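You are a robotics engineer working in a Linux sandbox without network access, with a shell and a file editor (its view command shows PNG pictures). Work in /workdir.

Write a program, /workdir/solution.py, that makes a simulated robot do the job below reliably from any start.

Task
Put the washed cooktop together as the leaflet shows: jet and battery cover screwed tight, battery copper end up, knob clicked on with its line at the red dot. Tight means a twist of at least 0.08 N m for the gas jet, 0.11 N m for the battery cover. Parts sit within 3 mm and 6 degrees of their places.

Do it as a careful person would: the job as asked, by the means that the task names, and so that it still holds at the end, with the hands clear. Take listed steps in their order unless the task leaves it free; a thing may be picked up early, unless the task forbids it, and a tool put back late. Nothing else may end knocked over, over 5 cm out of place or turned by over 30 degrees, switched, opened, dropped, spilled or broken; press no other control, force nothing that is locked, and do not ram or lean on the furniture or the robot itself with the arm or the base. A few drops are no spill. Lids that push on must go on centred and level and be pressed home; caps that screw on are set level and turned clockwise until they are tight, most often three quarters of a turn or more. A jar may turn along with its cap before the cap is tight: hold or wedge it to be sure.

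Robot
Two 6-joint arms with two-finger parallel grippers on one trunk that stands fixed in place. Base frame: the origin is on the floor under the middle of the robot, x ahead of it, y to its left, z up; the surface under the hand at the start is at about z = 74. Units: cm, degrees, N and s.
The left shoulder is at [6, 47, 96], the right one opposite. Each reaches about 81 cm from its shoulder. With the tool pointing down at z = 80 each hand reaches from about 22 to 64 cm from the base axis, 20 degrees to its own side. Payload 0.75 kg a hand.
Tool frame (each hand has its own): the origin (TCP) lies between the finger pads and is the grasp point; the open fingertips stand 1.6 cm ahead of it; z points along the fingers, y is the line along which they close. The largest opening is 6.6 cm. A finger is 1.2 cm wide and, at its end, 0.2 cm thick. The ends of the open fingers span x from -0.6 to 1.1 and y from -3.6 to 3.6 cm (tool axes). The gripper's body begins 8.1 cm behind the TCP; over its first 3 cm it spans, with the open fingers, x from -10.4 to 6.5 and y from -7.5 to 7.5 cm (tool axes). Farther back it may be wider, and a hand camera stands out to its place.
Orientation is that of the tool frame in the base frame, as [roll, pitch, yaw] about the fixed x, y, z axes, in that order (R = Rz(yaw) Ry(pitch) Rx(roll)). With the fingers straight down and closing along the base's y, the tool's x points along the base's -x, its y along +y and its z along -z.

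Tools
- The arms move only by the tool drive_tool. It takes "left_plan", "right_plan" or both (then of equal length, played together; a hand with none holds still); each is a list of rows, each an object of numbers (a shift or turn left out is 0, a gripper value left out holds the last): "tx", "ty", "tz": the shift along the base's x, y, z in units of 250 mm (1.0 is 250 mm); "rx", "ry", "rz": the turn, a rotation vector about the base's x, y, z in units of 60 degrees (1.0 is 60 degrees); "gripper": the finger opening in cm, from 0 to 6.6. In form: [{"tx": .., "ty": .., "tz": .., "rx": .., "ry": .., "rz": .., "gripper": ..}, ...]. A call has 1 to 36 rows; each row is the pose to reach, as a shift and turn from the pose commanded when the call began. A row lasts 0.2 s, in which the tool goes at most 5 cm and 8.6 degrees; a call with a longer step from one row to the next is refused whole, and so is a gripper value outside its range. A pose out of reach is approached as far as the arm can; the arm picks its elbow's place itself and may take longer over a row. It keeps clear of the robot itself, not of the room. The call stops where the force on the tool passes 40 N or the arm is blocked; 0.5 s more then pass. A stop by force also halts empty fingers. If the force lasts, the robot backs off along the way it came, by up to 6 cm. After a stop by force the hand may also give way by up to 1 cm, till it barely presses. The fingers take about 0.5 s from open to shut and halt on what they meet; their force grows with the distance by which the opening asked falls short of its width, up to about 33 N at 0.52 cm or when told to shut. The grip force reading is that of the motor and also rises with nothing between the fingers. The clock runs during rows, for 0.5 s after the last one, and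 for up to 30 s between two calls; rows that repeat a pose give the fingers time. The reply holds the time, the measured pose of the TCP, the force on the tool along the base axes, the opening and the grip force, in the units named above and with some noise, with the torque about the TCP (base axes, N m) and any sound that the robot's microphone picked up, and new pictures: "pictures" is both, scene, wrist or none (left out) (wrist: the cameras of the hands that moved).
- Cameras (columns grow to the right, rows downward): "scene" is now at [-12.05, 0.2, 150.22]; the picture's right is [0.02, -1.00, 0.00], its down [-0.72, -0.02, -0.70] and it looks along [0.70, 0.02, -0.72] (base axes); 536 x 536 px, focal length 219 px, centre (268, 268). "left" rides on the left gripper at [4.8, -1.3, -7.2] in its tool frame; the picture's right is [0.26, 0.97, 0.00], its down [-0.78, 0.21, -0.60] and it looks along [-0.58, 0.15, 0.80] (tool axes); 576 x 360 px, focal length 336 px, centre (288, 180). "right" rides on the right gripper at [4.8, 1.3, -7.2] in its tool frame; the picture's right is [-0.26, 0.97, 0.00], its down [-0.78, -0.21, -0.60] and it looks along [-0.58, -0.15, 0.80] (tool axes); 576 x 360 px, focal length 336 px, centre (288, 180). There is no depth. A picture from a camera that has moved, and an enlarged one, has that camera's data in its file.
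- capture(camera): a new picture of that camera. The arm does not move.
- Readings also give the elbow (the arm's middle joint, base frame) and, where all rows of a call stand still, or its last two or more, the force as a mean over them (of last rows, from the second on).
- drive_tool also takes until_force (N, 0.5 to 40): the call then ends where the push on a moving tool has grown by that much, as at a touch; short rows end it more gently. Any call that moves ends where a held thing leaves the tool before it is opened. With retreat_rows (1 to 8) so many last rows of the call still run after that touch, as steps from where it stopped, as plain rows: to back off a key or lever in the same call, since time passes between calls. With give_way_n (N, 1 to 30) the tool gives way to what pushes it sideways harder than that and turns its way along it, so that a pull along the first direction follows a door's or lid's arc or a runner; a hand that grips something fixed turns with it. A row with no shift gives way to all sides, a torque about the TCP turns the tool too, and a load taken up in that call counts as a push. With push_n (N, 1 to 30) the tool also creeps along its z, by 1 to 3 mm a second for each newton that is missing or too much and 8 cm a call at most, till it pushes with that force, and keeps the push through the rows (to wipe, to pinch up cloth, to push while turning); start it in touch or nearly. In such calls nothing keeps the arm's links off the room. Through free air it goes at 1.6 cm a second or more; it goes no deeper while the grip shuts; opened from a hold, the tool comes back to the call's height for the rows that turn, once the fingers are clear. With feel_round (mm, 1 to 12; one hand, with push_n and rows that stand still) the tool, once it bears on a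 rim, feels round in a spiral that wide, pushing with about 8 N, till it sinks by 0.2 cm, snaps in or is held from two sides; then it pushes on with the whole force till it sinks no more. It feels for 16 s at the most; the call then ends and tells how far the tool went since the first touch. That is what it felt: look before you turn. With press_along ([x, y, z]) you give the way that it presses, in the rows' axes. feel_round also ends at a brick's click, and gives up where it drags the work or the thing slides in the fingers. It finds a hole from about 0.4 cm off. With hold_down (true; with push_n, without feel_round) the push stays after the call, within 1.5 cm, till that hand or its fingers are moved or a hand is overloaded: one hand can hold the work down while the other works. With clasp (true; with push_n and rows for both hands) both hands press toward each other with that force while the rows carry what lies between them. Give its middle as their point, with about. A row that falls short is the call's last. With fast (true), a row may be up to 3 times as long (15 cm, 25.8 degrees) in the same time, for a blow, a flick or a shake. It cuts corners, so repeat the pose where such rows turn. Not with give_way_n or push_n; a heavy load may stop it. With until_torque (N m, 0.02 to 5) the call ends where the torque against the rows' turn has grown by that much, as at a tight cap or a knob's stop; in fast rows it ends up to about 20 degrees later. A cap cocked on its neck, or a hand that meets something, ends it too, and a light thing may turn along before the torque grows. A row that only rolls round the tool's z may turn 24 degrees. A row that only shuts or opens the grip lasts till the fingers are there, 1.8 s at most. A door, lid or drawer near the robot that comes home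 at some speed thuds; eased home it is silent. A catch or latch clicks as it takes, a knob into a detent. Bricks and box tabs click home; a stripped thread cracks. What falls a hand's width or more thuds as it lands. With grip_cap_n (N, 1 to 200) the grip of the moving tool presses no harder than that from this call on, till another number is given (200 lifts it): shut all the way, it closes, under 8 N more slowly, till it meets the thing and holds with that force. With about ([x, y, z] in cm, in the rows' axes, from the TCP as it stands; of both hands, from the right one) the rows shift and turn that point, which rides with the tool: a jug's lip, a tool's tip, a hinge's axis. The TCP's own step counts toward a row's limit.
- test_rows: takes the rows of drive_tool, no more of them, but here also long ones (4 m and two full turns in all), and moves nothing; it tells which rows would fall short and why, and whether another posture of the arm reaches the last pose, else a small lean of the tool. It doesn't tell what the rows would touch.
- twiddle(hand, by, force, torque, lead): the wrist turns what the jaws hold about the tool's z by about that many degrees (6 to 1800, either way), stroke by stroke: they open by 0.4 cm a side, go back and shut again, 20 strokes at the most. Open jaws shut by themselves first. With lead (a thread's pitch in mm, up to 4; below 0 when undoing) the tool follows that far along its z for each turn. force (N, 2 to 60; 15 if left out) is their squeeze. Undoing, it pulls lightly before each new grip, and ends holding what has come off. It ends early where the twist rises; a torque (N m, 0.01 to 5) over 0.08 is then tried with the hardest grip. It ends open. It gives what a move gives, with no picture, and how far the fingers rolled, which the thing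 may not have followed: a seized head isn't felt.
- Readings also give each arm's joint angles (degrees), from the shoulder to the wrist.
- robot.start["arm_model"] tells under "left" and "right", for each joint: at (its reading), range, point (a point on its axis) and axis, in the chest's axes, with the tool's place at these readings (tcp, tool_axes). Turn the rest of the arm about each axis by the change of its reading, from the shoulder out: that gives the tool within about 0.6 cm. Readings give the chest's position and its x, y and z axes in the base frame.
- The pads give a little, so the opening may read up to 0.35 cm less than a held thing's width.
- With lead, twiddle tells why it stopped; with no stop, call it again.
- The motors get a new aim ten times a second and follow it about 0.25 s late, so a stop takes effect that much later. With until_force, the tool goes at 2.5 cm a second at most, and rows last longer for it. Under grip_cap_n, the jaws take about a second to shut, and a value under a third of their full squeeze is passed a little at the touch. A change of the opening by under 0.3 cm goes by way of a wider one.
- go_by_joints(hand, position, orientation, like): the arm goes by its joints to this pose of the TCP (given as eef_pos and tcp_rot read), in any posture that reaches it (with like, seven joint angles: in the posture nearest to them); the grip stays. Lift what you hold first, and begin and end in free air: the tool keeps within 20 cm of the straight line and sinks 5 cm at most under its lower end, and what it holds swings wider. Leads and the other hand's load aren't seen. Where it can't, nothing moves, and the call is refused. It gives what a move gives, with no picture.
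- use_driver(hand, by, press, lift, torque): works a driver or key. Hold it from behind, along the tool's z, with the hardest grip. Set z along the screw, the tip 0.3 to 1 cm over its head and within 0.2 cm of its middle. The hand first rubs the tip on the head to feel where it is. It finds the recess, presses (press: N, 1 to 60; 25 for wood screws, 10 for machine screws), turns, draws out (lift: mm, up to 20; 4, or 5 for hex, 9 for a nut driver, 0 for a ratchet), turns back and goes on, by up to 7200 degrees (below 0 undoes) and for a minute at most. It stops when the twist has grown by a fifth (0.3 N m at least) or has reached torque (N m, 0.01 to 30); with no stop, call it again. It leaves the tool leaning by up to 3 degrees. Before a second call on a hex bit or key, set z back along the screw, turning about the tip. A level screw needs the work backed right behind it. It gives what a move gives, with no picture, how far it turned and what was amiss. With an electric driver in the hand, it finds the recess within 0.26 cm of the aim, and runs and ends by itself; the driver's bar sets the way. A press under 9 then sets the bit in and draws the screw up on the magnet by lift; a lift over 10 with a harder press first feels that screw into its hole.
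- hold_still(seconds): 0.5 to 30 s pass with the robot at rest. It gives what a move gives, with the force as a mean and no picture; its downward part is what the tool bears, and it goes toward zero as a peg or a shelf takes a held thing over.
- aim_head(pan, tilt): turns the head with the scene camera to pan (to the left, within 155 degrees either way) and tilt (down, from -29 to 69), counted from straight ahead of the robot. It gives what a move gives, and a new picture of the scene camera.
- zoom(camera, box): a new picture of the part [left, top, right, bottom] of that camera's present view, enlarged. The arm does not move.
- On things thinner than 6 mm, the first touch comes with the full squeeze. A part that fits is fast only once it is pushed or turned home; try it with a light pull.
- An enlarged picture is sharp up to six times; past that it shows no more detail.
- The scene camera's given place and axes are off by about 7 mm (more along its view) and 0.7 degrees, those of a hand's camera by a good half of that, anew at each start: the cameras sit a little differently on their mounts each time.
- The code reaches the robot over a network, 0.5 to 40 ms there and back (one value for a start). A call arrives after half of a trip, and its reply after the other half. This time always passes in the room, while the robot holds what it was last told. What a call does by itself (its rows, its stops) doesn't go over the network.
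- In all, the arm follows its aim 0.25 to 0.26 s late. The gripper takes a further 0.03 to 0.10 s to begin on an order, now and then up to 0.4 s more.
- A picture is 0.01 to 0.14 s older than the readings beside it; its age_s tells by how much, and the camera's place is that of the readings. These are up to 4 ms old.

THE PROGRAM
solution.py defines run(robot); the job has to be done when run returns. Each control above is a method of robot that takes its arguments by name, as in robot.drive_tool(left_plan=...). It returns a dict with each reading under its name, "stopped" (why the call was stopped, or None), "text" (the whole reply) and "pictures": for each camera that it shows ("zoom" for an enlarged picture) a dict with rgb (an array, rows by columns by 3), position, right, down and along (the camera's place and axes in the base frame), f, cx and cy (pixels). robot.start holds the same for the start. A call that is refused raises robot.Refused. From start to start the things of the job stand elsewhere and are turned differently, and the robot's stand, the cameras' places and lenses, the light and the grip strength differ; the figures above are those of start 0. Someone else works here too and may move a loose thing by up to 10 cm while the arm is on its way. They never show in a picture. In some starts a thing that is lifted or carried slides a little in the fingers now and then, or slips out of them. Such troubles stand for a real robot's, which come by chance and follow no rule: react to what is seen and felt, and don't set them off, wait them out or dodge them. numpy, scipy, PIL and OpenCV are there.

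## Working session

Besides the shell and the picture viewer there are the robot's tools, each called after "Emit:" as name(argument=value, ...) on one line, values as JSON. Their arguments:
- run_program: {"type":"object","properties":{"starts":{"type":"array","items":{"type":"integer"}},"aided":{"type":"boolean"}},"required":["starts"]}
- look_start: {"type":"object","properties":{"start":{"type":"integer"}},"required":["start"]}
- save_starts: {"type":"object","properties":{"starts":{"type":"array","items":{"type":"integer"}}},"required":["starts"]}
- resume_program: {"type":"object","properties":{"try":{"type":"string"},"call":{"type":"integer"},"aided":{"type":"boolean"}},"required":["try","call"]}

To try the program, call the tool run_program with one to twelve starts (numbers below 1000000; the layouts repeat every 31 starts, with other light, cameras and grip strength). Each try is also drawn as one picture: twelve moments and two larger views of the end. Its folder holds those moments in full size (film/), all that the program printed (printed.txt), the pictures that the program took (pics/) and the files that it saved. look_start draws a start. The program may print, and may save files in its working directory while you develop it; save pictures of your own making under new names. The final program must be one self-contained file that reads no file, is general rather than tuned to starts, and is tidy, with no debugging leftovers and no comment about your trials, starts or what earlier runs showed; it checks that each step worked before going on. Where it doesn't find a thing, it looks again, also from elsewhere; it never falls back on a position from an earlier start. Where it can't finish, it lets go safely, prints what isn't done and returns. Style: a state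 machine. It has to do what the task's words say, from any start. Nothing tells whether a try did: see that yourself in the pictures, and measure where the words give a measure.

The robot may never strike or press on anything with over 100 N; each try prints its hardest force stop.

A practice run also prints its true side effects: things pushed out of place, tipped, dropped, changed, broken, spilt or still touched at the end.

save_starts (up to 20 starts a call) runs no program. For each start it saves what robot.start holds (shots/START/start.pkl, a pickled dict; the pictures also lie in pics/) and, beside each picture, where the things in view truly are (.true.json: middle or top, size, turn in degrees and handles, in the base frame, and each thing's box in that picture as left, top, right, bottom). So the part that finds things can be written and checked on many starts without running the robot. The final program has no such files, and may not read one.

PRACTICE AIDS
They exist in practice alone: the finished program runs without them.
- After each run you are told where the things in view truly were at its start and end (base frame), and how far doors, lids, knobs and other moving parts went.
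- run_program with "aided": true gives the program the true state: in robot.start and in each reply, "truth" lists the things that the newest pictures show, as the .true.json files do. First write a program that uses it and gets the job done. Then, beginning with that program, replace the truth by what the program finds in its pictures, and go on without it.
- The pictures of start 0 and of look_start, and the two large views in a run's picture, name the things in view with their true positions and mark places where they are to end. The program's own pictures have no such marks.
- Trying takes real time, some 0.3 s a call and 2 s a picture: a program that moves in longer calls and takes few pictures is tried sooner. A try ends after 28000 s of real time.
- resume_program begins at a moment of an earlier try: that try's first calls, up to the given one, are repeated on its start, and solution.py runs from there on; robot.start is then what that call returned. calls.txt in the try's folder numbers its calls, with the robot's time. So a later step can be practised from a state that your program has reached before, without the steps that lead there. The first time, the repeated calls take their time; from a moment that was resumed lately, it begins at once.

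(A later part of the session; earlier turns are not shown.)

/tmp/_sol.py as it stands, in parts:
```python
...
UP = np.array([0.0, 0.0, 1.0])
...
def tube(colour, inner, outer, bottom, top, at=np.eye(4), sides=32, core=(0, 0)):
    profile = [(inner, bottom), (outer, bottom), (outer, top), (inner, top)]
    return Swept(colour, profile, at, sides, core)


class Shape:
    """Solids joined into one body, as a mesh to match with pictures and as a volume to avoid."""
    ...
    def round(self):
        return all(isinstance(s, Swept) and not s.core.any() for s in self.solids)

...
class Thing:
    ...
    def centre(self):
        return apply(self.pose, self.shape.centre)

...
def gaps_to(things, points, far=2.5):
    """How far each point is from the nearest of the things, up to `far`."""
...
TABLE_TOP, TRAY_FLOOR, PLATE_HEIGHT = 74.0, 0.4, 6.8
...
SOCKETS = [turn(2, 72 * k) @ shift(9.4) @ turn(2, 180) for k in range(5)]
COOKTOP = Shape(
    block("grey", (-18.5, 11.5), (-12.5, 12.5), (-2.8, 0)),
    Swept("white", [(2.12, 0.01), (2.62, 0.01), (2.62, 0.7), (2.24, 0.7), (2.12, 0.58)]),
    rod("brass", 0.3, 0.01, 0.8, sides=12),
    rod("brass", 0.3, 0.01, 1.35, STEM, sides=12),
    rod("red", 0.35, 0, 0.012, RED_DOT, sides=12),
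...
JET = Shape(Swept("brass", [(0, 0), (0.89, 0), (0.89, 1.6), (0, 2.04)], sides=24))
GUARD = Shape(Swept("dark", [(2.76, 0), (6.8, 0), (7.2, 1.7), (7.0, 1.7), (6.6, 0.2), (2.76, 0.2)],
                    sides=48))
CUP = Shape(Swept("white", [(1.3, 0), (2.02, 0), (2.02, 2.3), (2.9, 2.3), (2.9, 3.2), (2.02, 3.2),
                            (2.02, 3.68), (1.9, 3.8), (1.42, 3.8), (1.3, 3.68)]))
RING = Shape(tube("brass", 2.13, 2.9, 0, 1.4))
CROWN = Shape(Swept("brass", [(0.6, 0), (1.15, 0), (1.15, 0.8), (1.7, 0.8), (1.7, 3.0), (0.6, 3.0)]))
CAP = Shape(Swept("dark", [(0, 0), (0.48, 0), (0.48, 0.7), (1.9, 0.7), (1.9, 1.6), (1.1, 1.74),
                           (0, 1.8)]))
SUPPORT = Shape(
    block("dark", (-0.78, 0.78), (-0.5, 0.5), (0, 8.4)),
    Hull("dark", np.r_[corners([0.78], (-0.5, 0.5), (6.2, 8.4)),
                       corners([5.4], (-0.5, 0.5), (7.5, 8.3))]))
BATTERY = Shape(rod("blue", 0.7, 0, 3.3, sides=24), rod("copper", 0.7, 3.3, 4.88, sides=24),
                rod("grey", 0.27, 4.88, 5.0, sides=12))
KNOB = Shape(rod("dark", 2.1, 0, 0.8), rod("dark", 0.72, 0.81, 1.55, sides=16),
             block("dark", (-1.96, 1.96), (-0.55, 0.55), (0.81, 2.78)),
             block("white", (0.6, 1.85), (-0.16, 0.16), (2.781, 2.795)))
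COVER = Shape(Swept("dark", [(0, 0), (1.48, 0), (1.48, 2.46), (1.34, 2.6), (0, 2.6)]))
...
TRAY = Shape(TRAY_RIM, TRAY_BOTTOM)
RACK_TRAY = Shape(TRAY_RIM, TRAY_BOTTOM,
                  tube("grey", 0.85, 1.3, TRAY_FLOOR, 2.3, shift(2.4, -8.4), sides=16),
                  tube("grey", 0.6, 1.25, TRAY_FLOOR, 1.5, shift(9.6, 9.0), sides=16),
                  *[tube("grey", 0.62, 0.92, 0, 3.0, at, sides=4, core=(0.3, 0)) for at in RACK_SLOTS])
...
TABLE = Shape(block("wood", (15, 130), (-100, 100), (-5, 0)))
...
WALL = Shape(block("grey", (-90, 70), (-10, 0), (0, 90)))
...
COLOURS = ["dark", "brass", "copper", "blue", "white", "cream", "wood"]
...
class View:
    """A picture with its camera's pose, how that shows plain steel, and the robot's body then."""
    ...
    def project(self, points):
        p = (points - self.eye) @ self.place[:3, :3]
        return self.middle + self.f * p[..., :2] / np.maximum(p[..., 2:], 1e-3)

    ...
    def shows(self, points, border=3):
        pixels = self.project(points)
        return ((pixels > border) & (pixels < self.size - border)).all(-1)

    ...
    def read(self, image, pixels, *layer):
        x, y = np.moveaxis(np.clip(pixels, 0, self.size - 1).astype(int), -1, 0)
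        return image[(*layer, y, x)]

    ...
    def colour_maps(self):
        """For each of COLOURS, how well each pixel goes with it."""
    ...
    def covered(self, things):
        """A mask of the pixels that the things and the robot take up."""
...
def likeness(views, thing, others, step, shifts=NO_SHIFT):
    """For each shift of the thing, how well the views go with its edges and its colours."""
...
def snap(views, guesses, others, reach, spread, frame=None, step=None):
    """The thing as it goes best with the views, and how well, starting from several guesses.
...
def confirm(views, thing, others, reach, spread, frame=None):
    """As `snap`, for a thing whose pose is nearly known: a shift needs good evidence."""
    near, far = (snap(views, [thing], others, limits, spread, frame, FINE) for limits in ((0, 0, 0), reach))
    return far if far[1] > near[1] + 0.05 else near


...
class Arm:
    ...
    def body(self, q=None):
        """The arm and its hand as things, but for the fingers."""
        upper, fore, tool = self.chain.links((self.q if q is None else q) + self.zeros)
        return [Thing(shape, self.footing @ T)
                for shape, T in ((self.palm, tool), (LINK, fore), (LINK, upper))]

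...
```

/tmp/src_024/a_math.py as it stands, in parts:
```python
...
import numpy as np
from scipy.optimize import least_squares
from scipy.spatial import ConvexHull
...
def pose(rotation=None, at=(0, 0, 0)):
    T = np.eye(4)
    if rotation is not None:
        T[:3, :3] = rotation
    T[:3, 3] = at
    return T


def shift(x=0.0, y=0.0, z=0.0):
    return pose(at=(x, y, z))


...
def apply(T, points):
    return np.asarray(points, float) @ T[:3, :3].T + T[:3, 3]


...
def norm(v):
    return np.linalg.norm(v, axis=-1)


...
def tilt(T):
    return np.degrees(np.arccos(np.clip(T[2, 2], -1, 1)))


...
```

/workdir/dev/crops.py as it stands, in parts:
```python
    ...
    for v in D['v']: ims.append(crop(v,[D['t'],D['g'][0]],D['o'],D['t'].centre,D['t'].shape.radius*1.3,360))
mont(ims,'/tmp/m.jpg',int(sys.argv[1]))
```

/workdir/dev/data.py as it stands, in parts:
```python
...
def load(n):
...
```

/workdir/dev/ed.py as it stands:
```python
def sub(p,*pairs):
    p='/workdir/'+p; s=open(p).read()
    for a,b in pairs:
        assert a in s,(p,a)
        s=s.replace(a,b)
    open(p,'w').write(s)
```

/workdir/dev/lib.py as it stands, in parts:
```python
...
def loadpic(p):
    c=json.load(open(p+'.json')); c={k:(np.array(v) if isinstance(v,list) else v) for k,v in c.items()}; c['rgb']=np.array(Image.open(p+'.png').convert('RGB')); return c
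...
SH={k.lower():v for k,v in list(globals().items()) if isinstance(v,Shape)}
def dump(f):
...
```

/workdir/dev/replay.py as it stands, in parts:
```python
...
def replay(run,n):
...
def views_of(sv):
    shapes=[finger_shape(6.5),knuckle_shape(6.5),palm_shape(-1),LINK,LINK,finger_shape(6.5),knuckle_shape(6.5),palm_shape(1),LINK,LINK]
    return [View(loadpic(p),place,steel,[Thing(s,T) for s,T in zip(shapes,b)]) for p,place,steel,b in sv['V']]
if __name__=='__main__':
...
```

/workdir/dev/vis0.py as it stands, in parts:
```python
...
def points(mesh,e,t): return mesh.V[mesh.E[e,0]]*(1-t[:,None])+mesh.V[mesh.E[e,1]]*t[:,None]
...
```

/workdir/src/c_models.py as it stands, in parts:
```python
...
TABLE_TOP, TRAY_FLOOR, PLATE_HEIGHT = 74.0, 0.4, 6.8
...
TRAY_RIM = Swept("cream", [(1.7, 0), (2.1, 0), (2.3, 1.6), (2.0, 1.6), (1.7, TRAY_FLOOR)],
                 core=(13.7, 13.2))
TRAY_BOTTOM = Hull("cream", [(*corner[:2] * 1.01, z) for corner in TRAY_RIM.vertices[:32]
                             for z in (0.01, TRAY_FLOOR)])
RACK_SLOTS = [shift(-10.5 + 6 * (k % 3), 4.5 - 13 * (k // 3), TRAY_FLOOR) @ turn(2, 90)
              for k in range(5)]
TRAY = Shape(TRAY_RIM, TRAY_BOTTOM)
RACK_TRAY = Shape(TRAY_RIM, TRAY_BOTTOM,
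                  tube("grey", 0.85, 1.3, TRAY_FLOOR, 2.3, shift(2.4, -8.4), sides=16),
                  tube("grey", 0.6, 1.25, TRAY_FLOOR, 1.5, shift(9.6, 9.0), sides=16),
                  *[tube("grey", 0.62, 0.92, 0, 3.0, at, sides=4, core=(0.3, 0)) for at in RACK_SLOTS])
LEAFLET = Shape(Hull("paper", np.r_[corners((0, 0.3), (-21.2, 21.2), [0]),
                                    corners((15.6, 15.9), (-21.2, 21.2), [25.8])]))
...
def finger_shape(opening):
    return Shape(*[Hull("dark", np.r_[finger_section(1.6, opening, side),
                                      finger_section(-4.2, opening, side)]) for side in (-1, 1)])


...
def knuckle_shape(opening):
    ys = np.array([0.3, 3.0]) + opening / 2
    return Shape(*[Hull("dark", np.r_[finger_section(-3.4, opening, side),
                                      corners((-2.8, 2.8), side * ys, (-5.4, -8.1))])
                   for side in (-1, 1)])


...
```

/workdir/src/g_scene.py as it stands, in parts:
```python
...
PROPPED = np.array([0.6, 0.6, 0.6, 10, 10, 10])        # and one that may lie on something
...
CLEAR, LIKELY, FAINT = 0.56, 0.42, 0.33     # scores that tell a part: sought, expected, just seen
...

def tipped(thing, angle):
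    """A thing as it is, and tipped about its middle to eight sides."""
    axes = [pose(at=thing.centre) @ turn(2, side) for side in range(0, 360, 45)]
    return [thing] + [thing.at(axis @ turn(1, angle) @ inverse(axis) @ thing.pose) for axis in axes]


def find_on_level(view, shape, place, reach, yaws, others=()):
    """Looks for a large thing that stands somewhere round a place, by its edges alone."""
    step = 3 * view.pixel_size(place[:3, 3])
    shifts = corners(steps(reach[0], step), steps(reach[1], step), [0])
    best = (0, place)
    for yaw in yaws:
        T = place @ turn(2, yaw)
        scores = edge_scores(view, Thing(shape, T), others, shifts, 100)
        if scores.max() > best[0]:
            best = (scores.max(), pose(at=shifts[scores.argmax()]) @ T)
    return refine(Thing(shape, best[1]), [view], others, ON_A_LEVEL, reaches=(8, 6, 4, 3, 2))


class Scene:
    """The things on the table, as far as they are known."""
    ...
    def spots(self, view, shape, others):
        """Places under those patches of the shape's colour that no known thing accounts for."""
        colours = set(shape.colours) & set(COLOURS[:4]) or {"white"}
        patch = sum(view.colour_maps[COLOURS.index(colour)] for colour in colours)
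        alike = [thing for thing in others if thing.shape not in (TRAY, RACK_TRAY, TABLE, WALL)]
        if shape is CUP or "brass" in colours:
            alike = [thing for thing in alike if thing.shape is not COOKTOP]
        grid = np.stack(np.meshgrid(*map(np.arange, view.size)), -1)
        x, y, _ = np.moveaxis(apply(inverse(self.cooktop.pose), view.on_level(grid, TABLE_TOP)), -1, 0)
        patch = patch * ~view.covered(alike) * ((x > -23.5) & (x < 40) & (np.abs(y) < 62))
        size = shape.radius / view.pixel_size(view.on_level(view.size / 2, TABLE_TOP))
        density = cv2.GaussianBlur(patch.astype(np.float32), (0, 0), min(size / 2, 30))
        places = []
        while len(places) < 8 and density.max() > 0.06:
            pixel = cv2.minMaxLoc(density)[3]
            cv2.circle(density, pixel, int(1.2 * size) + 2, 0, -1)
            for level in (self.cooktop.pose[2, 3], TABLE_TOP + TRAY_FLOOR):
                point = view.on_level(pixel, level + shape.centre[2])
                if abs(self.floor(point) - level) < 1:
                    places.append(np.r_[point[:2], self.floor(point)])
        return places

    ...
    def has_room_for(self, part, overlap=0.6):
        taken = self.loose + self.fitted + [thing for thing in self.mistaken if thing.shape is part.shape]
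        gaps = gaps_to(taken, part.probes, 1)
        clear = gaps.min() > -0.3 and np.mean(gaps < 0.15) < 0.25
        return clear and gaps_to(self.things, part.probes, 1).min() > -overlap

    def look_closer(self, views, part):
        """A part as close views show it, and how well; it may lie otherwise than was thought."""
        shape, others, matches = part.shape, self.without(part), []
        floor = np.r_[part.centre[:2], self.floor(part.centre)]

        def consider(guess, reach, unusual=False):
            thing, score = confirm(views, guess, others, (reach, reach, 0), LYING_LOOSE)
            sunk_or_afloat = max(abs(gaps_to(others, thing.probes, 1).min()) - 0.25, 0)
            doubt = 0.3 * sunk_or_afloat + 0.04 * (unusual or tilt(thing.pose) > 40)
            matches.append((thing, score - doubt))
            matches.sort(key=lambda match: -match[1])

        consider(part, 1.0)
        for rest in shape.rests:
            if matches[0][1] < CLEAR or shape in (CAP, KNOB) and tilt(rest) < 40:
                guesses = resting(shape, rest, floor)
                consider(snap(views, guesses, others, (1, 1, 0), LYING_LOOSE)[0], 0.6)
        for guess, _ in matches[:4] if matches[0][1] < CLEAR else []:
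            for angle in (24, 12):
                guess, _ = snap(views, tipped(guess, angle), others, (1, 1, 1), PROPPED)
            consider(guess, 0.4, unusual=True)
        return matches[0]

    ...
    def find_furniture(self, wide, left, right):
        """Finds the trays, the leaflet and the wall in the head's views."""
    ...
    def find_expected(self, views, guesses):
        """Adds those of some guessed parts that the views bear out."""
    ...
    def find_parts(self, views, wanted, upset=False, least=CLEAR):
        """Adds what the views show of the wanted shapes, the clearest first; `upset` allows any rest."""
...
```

```bash
cd /workdir && cat > /tmp/e4.py <<'EOF'
exec(open('/workdir/dev/ed.py').read())
sub('src/a_math.py',('from scipy.optimize','from scipy.ndimage import gaussian_filter\nfrom scipy.optimize'))
s=open('/workdir/src/g_scene.py').read()
a=s.index('def tipped('); b=s.index('def find_on_level(')
s=s[:a]+'''def patches(view, shape, others):
    """How well each pixel goes with a shape's colours, and where other things could account for it."""
    colours = set(shape.colours) & set(COLOURS[:4]) or {"white"}
    alike = [thing for thing in others if thing.shape not in (TRAY, RACK_TRAY, TABLE, WALL)]
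    if shape is CUP or "brass" in colours:
        alike = [thing for thing in alike if thing.shape is not COOKTOP]
    return sum(view.colour_maps[COLOURS.index(colour)] for colour in colours), view.covered(alike)


class Cloud:
    """For each cell of a box, how well several views agree that a part of some shape is there."""

    def __init__(self, views, shape, others, low, high, cell):
        self.shape, self.low, self.cell = shape, np.array(low), cell
        axes = [np.arange(*ends, cell) for ends in zip(low, high)]
        self.points = np.stack(np.meshgrid(*axes, indexing="ij"), -1).reshape(-1, 3)
        total, count = np.log(0.4), 0.7
        for view in views:
            patch, taken = patches(view, shape, others)
            pixels = view.project(self.points)
            telling = view.shows(self.points) & ~view.read(taken, pixels)
            total, count = total + telling * np.log(view.read(patch, pixels) + 0.05), count + telling
        values = np.exp(total / count) * (count > 1)
        bright = np.flatnonzero(values > 0.15)
        values[bright] *= gaps_to(others, self.points[bright], 0.1) > -0.1
        self.values = values.reshape([len(axis) for axis in axes])

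    def peaks(self, count):
        """The places where the most of it lies together."""
        size = min(self.shape.radius / 2, 1.5) / self.cell
        density = (gaussian_filter(self.values, size) - gaussian_filter(self.values, 2.5 * size)).ravel()
        for _ in range(count):
            peak = self.points[density.argmax()]
            density[norm(self.points - peak) < self.shape.radius + 1.5] = -1
            yield peak

    def guesses(self, count):
        """Poses of the part, unlike each other, in which it lies best within the cloud."""
        shape, chance = self.shape, np.random.default_rng(0)
        field = np.pad(gaussian_filter(self.values, 0.8) - 0.6 * gaussian_filter(self.values, 4), 1)
        probes = chance.permutation(shape.probes)[:48]
        weights = field[1:-1, 1:-1, 1:-1].ravel().clip(1e-4) ** 2
        turns = Rotation.from_quat(chance.normal(size=(30000, 4)))
        places = self.points[chance.choice(len(weights), len(turns), p=weights / weights.sum())]
        places += turns.apply(shape.centre - chance.choice(probes, len(turns)))
        for scatter in (12, 8, 5, 3, 0):
            axes = turns.as_matrix()
            cells = (places[:, None] + (probes - shape.centre) @ axes.transpose(0, 2, 1) - self.low) / self.cell
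            cells = np.clip(cells + 1.5, 0, np.array(field.shape) - 1).astype(int)
            order = np.argsort(-field[tuple(cells.T)].mean(0))[:3000]
            marks = np.c_[places / shape.radius, axes[..., 2], axes[..., 0] * (not shape.round)]
            best = []
            while len(order) and len(best) < count:
                best.append(order[0])
                order = order[norm(marks[order] - marks[order[0]]) > 0.4]
            if not scatter:
                return [Thing(shape, pose(axes[k], places[k]) @ shift(*-shape.centre)) for k in best]
            best = np.repeat(best, 100)
            jolts = chance.normal(size=(len(best), 6)) * np.radians(scatter)
            turns = Rotation.from_rotvec(jolts[:, 3:]) * turns[best]
            places = places[best] + jolts[:, :3] * shape.radius / 2


'''+s[b:]
open('/workdir/src/g_scene.py','w').write(s)
sub('src/g_scene.py',
 ('''        colours = set(shape.colours) & set(COLOURS[:4]) or {"white"}
        patch = sum(view.colour_maps[COLOURS.index(colour)] for colour in colours)
        alike = [thing for thing in others if thing.shape not in (TRAY, RACK_TRAY, TABLE, WALL)]
        if shape is CUP or "brass" in colours:
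            alike = [thing for thing in alike if thing.shape is not COOKTOP]
        grid =''','''        patch, taken = patches(view, shape, others)
        grid ='''),
 ('patch * ~view.covered(alike) *','patch * ~taken *'),
 ('''    def look_closer(self''','''    def hunt(self, views, shape, others, place):
        """The best match for a part that lies in any position round a place, and its likeness."""
        reach = 1.5 * shape.radius + 1
        low, high = np.maximum(place - reach, (-np.inf, -np.inf, TABLE_TOP)), place + reach
        views = [view for view in views if view.shows(place, -40)] or views
        cloud = Cloud(views, shape, others, low, high, shape.radius / 10)
        rough, _ = snap(views, cloud.guesses(40), others, (0.1, 0.1, 0.1), PROPPED)
        return confirm(views, rough, others, (0.2, 0.2, 0.2), PROPPED)

    def find_strays(self, views, wanted):
        """Adds parts of the wanted shapes that have fallen, by what several views show of them."""
        middle = self.cooktop.pose[:3, 3]
        for shape in wanted:
            others = self.things
            cloud = Cloud(views, shape, others, (19, middle[1] - 62, TABLE_TOP), middle + (35, 62, 9), 0.6)
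            matches = [self.hunt(views, shape, others, peak) for peak in cloud.peaks(4)]
            matches = [match for match in matches if match[1] > FAINT - 0.1 and self.has_room_for(match[0])]
            if matches:
                self.loose.append(max(matches, key=lambda match: match[1])[0])

    def look_closer(self'''),
 ('''        for guess, _ in matches[:4] if matches[0][1] < CLEAR else []:
            for angle in (24, 12):
                guess, _ = snap(views, tipped(guess, angle), others, (1, 1, 1), PROPPED)
            consider(guess, 0.4, unusual=True)
''','''        if matches[0][1] < CLEAR:
            consider(self.hunt(views, shape, others, part.centre)[0], 0.2, unusual=True)
'''))
EOF
python3 /tmp/e4.py && cat > dev/st.py <<'EOF'
# strays offline: st.py START survey-indices...
exec(open('/workdir/dev/replay.py').read().split("if __name__")[0])
n=int(sys.argv[1]); SV=pickle.load(open(f'/tmp/sv_026_{n}.pkl','rb'))
KEY={'pan support fi':SUPPORT,'gas jet':JET,'igniter batter':BATTERY,'gas knob':KNOB,'battery cover':COVER,'burner cap':CAP}
for k in map(int,sys.argv[2:]):
    sv=SV[k]; V=views_of(sv); wide,*hv=V[:5]; V=V[1:]; f=f'/tmp/sc_{n}_{k}.pkl'
    tr=[t for t in sv['truth'] if t[2]>40]; want=[KEY[t[0]] for t in tr] or [JET if n==16 else COVER]
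    sc=Scene(sv['W'])
    if os.path.exists(f): sc.trays,sc.furniture,sc.loose=[[Thing(SH[s],T) for s,T in L] for L in pickle.load(open(f,'rb'))]
    else:
        sc.find_furniture(wide,*hv[:2]); sc.find_expected(hv,sc.racked+[Thing(SUPPORT,sv['W']@s) for s in SOCKETS])
        sc.find_parts(hv,[s for s in (JET,GUARD,CUP,RING,CROWN,CAP,BATTERY,KNOB,COVER) if s not in want])
        NM={id(v):k for k,v in SH.items()}; pickle.dump([[(NM[id(t.shape)],t.pose) for t in L] for L in (sc.trays,sc.furniture,sc.loose)],open(f,'wb'))
    m=len(sc.loose); t=time.time(); H=Scene.hunt; log=[]
    def hunt(s,v,sh,o,p):
        r=H(s,v,sh,o,p); log.append('   peak %s -> %s tilt %d score %.2f'%(p,r[0].centre,tilt(r[0].pose),r[1])); return r
    Scene.hunt=hunt; sc.find_strays(V,want); Scene.hunt=H
    print(n,k,'views',len(V),'known',m,'truth',[x[1:] for x in tr],'FOUND',[(p.centre.round(1).tolist(),int(tilt(p.pose))) for p in sc.loose[m:]],'%.0fs'%(time.time()-t))
    if os.environ.get('V'): print('\n'.join(log))
    sys.stdout.flush()
EOF
(V=1 python3 dev/st.py 0 2 3 > /tmp/a.txt 2>&1 & V=1 python3 dev/st.py 3 2 4 > /tmp/b.txt 2>&1; wait); cat /tmp/a.txt /tmp/b.txt
```

```text
0 2 views 12 known 11 truth [([40.9, -23.9, 76.8], 78), ([27.6, -35.9, 74.9], 90)] FOUND [([86.0, 19.6, 78.1], 90), ([80.5, -14.7, 74.9], 89)] 28s
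   peak [ 80.8  -16.08  74.  ] -> [ 80.49 -14.73  74.93] tilt 89 score 0.29
   peak [80.8  15.12 74.  ] -> [85.95 19.55 78.06] tilt 90 score 0.31
   peak [58.   18.12 83.6 ] -> [53.58 13.86 84.11] tilt 61 score 0.16
   peak [69.4  21.12 75.8 ] -> [71.23 18.73 75.54] tilt 91 score 0.28
   peak [ 80.8  -16.08  74.  ] -> [ 80.49 -14.73  74.93] tilt 89 score 0.29
   peak [80.8  15.12 74.  ] -> [76.75 19.58 75.38] tilt 108 score 0.28
   peak [58.   18.12 83.6 ] -> [53.6  14.11 83.93] tilt 72 score 0.18
   peak [69.4  21.72 76.4 ] -> [70.86 19.57 75.69] tilt 102 score 0.26
0 3 views 12 known 11 truth [([40.2, -23.5, 76.8], 118), ([27.6, -35.9, 74.9], 90), ([35.5, -34.0, 75.3], 58)] FOUND [([86.0, 17.3, 78.0], 88), ([76.7, 19.4, 75.3], 85), ([83.0, -17.0, 77.6], 97)] 42s
   peak [ 80.8  -16.68  74.  ] -> [ 83.04 -16.98  77.6 ] tilt 97 score 0.26
   peak [80.8  15.12 74.  ] -> [86.01 17.34 78.02] tilt 88 score 0.29
   peak [69.4  21.72 76.4 ] -> [71.76 21.47 76.35] tilt 93 score 0.29
   peak [51.4  14.52 89.6 ] -> [50.93 13.38 91.39] tilt 125 score 0.15
   peak [ 80.8  -16.68  74.  ] -> [ 83.04 -16.98  77.6 ] tilt 97 score 0.26
   peak [80.8  15.12 74.  ] -> [76.75 19.4  75.27] tilt 85 score 0.28
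   peak [69.4  21.72 76.4 ] -> [70.96 19.53 75.45] tilt 99 score 0.29
   peak [74.2  17.52 74.  ] -> [72.63 21.12 76.34] tilt 98 score 0.27
   peak [ 80.8  -16.68  74.  ] -> [ 83.04 -16.98  77.6 ] tilt 97 score 0.26
   peak [68.2  20.52 74.  ] -> [68.85 19.27 75.78] tilt 79 score 0.20
   peak [51.4  14.52 89.6 ] -> [50.93 13.38 91.39] tilt 125 score 0.15
   peak [ 80.2  -21.48  89.6 ] -> [ 84.82 -17.57  90.8 ] tilt 62 score 0.15
3 2 views 12 known 13 truth [([37.1, -22.4, 75.1], 81)] FOUND [([26.2, -48.8, 76.7], 38)] 11s
   peak [90.4  49.85 82.4 ] -> [89.99 51.73 83.9 ] tilt 65 score 0.32
   peak [ 80.8  -23.95  74.  ] -> [ 82.81 -22.54  75.64] tilt 97 score 0.22
   peak [ 26.8  -51.55  74.  ] -> [ 26.22 -48.81  76.67] tilt 38 score 0.51
   peak [ 85.6  -23.35  82.4 ] -> [ 85.48 -23.81  82.53] tilt 27 score 0.13
3 4 views 12 known 12 truth [([37.1, -22.4, 75.1], 81), ([45.0, -36.4, 76.6], 76)] FOUND [([22.8, -47.9, 78.1], 104), ([84.3, -22.5, 75.9], 107)] 26s
   peak [ 82.6  -23.95  74.  ] -> [ 84.33 -22.47  75.94] tilt 107 score 0.37
   peak [90.4  48.65 84.8 ] -> [92.69 49.97 83.9 ] tilt 130 score 0.30
   peak [ 26.8  -51.55  74.  ] -> [ 22.8  -47.87  78.12] tilt 104 score 0.38
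   peak [ 90.4  -20.95  83.  ] -> [ 86.77 -25.    83.56] tilt 59 score 0.14
   peak [ 82.6  -23.95  74.  ] -> [ 84.33 -22.47  75.94] tilt 107 score 0.37
   peak [90.4  48.65 84.8 ] -> [92.69 49.97 83.9 ] tilt 130 score 0.30
   peak [ 90.4  -20.95  83.  ] -> [ 86.77 -25.    83.56] tilt 59 score 0.14
   peak [65.8  -6.55 89.6 ] -> [65.1  -6.6  86.11] tilt 85 score 0.18
```

```bash
cd /workdir && cat > /tmp/t2.py <<'EOF'
exec(open('/workdir/dev/replay.py').read().split("if __name__")[0])
n,k=int(sys.argv[1]),int(sys.argv[2]); sv=pickle.load(open(f'/tmp/sv_026_{n}.pkl','rb'))[k]; V=views_of(sv)[1:]
sc=Scene(sv['W']); sc.trays,sc.furniture,sc.loose=[[Thing(SH[s],T) for s,T in L] for L in pickle.load(open(f'/tmp/sc_{n}_{k}.pkl','rb'))]
ims=[]
for v in V:
    p,t=patches(v,SUPPORT,sc.things); im=(255*(v.rgb/255)**.7); im[...,1]=im[...,1]*(1-p*~t)+255*p*~t; im[t]=im[t]*.6+(0,0,90)
    ims.append(cv2.resize(im.astype(np.uint8),(480,300) if im.shape[1]>im.shape[0] else (300,300)))
W=[np.hstack(ims[:4]+[np.zeros((300,240,3),np.uint8)])]+[np.hstack((ims+[ims[-1]*0])[i:i+3]) for i in (4,7,10)]
Image.fromarray(np.vstack(W)).save('/tmp/m.jpg',quality=85)
EOF
python3 /tmp/t2.py 3 4
```

```text
(no output)
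```

View /tmp/m.jpg

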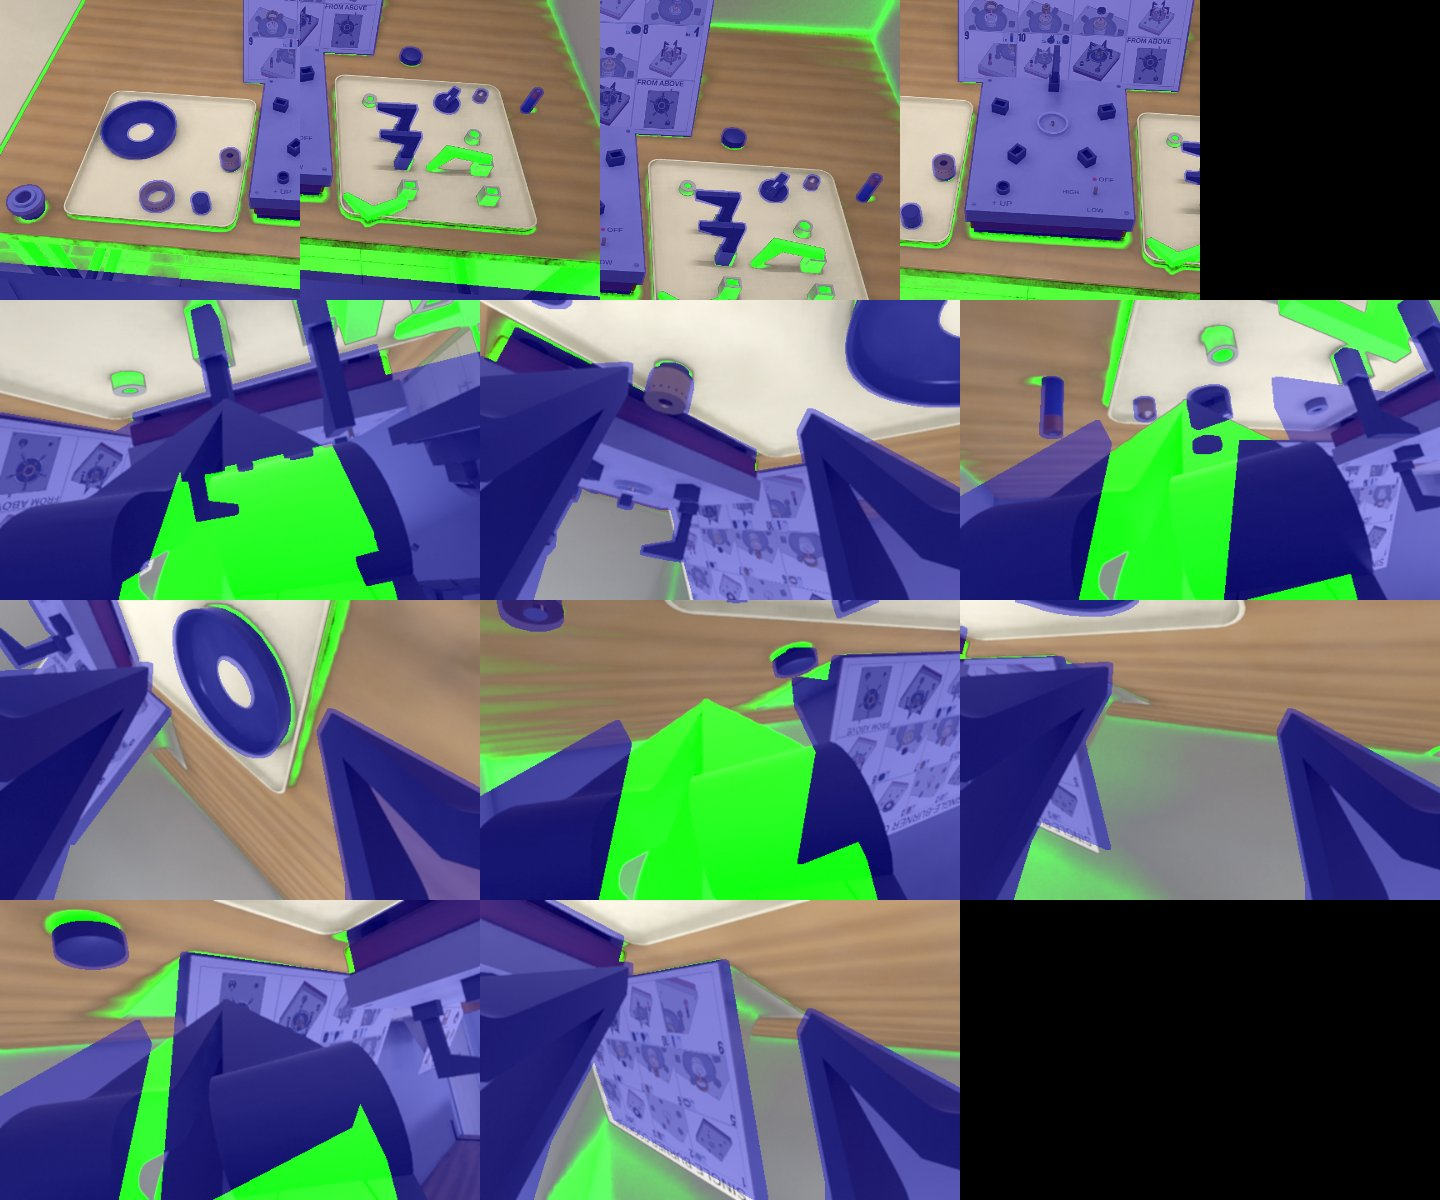

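```bash
cd /workdir && cat > /tmp/e5.py <<'EOF'
exec(open('/workdir/dev/ed.py').read())
s=open('/workdir/src/g_scene.py').read()
a=s.index('    def peaks('); b=s.index('    def guesses(')
s=s[:a]+s[b:]
a=s.index('    def find_strays('); b=s.index('    def look_closer(')
s=s[:a]+'''    def find_strays(self, views, wanted):
        """Adds parts of the wanted shapes that have fallen and may lie in any position."""
        for shape in set(wanted):
            places = []
            for view in views:
                spots = self.spots(view, shape, self.things)[:3 + wanted.count(shape)]
                places += [spot for spot in spots if all(norm(spot - place) > 3 for place in places)]
            matches = [self.hunt(views, shape, self.things, place + UP) for place in places[:12]]
            matches.sort(key=lambda match: -match[1])
            room = wanted.count(shape)
            for part, score in matches:
                if room and score > FAINT and self.has_room_for(part):
                    self.loose.append(part)
                    room -= 1

'''+s[b:]
open('/workdir/src/g_scene.py','w').write(s)
sub('src/c_models.py',
 ('''RACK_TRAY = Shape(TRAY_RIM, TRAY_BOTTOM,
                  tube("grey", 0.85, 1.3, TRAY_FLOOR, 2.3, shift(2.4, -8.4), sides=16),
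                  tube("grey", 0.6, 1.25, TRAY_FLOOR, 1.5, shift(9.6, 9.0), sides=16),
                  *[tube("grey", 0.62, 0.92, 0, 3.0, at, sides=4, core=(0.3, 0)) for at in RACK_SLOTS])
''','''RACK = Shape(tube("grey", 0.85, 1.3, TRAY_FLOOR, 2.3, shift(2.4, -8.4), sides=16),
             tube("grey", 0.6, 1.25, TRAY_FLOOR, 1.5, shift(9.6, 9.0), sides=16),
             *[tube("grey", 0.62, 0.92, 0, 3.0, at, sides=4, core=(0.3, 0)) for at in RACK_SLOTS])
RACK_TRAY = Shape(*TRAY.solids, *RACK.solids)
'''))
sub('src/g_scene.py',
 ('''        alike = [thing for thing in alike if thing.shape is not COOKTOP]
    return''','''        alike = [thing for thing in alike if thing.shape is not COOKTOP]
    if "dark" in colours:
        alike += [Thing(RACK, thing.pose) for thing in others if thing.shape is RACK_TRAY]
    return'''))
sub('dev/replay.py',
 ('''    return [View(loadpic(p),place,steel,[Thing(s,T) for s,T in zip(shapes,b)]) for p,place,steel,b in sv['V']]''',
  '''    out=[]
    for p,place,steel,b in sv['V']:
        v=View(loadpic(p),place,steel,[Thing(s,T) for s,T in zip(shapes,b)]); out.append(v)
        if 'zoom' in p: continue
        k=0 if p.endswith('left') else 5
        def dark(o):
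            P=apply(b[k],[(.4,s*(o/2+.3+.3*(1.6-z)),z) for s in(-1,1) for z in(0,-.6,-1.2,-2)]); return v.read(v.smooth,v.project(P)).mean()
        o=min((0,2.1,2.5,2.8,4.1,6.5),key=dark); v.body[k]=Thing(finger_shape(o),b[k]); v.body[k+1]=Thing(knuckle_shape(o),b[k])
    return out'''))
EOF
python3 /tmp/e5.py; (V=1 python3 dev/st.py 0 2 3 > /tmp/a.txt 2>&1 & V=1 python3 dev/st.py 3 2 4 > /tmp/b.txt 2>&1; wait); cat /tmp/a.txt /tmp/b.txt
```

```text
0 2 views 12 known 11 truth [([40.9, -23.9, 76.8], 78), ([27.6, -35.9, 74.9], 90)] FOUND [([28.5, -35.6, 74.8], 90), ([25.1, 6.4, 77.6], 90)] 23s
   peak [24.82  7.09 75.  ] -> [25.02  6.13 77.56] tilt 90 score 0.56
   peak [23.93  2.03 75.  ] -> [25.09  6.43 77.6 ] tilt 90 score 0.58
   peak [25.31 12.26 75.  ] -> [25.12  7.66 77.53] tilt 70 score 0.47
   peak [24.88 17.31 75.4 ] -> [25.16  8.05 77.4 ] tilt 145 score 0.39
   peak [ 24.14 -53.34  75.  ] -> [ 22.45 -50.85  80.02] tilt 76 score 0.26
   peak [ 29.78 -55.7   75.  ] -> [ 22.92 -52.28  78.79] tilt 152 score 0.24
   peak [ 29.1  -34.09  75.4 ] -> [ 28.67 -35.55  74.82] tilt 89 score 0.60
   peak [ 40.46 -20.92  75.4 ] -> [ 40.33 -22.92  80.99] tilt 97 score 0.41
   peak [ 24.99 -36.41  75.4 ] -> [ 28.49 -35.62  74.82] tilt 90 score 0.63
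   peak [ 42.68 -26.02  75.4 ] -> [ 40.36 -22.23  78.76] tilt 18 score 0.47
   peak [ 36.79 -16.26  75.4 ] -> [ 40.6  -22.27  78.33] tilt 17 score 0.49
   peak [ 75.98 -57.29  75.  ] -> [ 81.44 -59.23  79.65] tilt 40 score 0.23
0 3 views 12 known 11 truth [([40.2, -23.5, 76.8], 118), ([27.6, -35.9, 74.9], 90), ([35.5, -34.0, 75.3], 58)] FOUND [([24.9, 5.3, 78.0], 95), ([36.4, -33.3, 75.5], 57), ([36.2, -23.7, 78.6], 143)] 17s
   peak [24.74  4.25 75.  ] -> [23.76  5.55 80.18] tilt 93 score 0.53
   peak [24.93  9.37 75.  ] -> [24.92  5.32 77.95] tilt 95 score 0.63
   peak [25.01 14.49 75.4 ] -> [24.29 10.23 78.95] tilt 148 score 0.44
   peak [30.07 12.49 75.  ] -> [25.22  6.5  77.35] tilt 88 score 0.57
   peak [ 24.23 -53.38  75.  ] -> [ 22.64 -55.83  77.75] tilt 47 score 0.24
   peak [ 29.88 -55.74  75.  ] -> [ 22.74 -52.59  78.96] tilt 108 score 0.20
   peak [ 34.74 -32.68  75.4 ] -> [ 36.73 -32.07  75.06] tilt 43 score 0.41
   peak [ 29.49 -34.11  75.4 ] -> [ 34.7  -35.18  78.29] tilt 131 score 0.51
   peak [ 36.38 -21.34  75.4 ] -> [ 37.41 -19.65  77.46] tilt 132 score 0.40
   peak [ 23.03 -48.05  75.  ] -> [ 22.41 -50.57  80.14] tilt 135 score 0.24
   peak [ 34.95 -27.59  75.4 ] -> [ 36.19 -23.72  78.57] tilt 143 score 0.43
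   peak [ 34.59 -37.2   75.4 ] -> [ 36.4  -33.35  75.49] tilt 57 score 0.61
3 2 views 12 known 13 truth [([37.1, -22.4, 75.1], 81)] FOUND [([33.5, -23.3, 79.9], 155)] 17s
   peak [33.84  2.5  75.  ] -> [25.48  5.74 78.19] tilt 107 score 0.44
   peak [33.78  7.74 75.  ] -> [26.39  6.16 76.55] tilt 123 score 0.40
   peak [31.24 17.69 75.  ] -> [26.39 13.8  75.21] tilt 58 score 0.29
   peak [31.22 25.89 75.  ] -> [25.46 29.51 78.21] tilt 140 score 0.52
   peak [ 32.49 -20.26  75.  ] -> [ 33.68 -22.71  78.94] tilt 57 score 0.49
   peak [ 32.89 -25.32  75.  ] -> [ 31.58 -19.45  79.9 ] tilt 109 score 0.56
   peak [ 33.99 -15.53  75.  ] -> [ 32.05 -19.36  78.86] tilt 24 score 0.50
   peak [34.01 -9.26 75.  ] -> [26.85 -8.7  75.68] tilt 91 score 0.51
   peak [ 39.18 -15.04  75.  ] -> [ 33.37 -22.6   79.47] tilt 150 score 0.51
   peak [33.83 -2.13 75.  ] -> [35.08 -2.72 76.43] tilt 86 score 0.47
   peak [ 37.68 -26.91  75.4 ] -> [ 33.52 -23.32  79.9 ] tilt 155 score 0.58
   peak [ 38.44 -25.05  75.4 ] -> [ 34.33 -23.87  78.79] tilt 156 score 0.52
3 4 views 12 known 12 truth [([37.1, -22.4, 75.1], 81), ([45.0, -36.4, 76.6], 76)] FOUND [([32.1, -20.3, 80.0], 114), ([33.1, -22.2, 79.6], 67)] 15s
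   peak [33.84  2.5  75.  ] -> [26.63  5.14 76.11] tilt 90 score 0.38
   peak [33.78  7.74 75.  ] -> [25.76  7.55 77.67] tilt 123 score 0.34
   peak [31.24 17.69 75.  ] -> [26.52 13.39 76.31] tilt 92 score 0.32
   peak [31.23 25.79 75.  ] -> [25.43 28.42 78.26] tilt 47 score 0.37
   peak [31.31 34.21 75.  ] -> [25.91 30.73 77.38] tilt 106 score 0.43
   peak [ 32.49 -20.26  75.  ] -> [ 32.98 -20.67  78.32] tilt 103 score 0.55
   peak [ 44.78 -33.91  75.4 ] -> [ 44.85 -33.64  79.25] tilt 43 score 0.45
   peak [ 32.89 -25.32  75.  ] -> [ 32.12 -20.26  80.03] tilt 114 score 0.61
   peak [ 33.99 -15.53  75.  ] -> [ 33.13 -22.21  79.57] tilt 67 score 0.51
   peak [34.01 -9.26 75.  ] -> [26.88 -7.7  75.57] tilt 95 score 0.40
   peak [ 45.7  -38.76  75.4 ] -> [ 42.5  -35.26  81.49] tilt 132 score 0.46
   peak [33.86 -2.46 75.  ] -> [33.77  1.24 78.2 ] tilt 93 score 0.43
```

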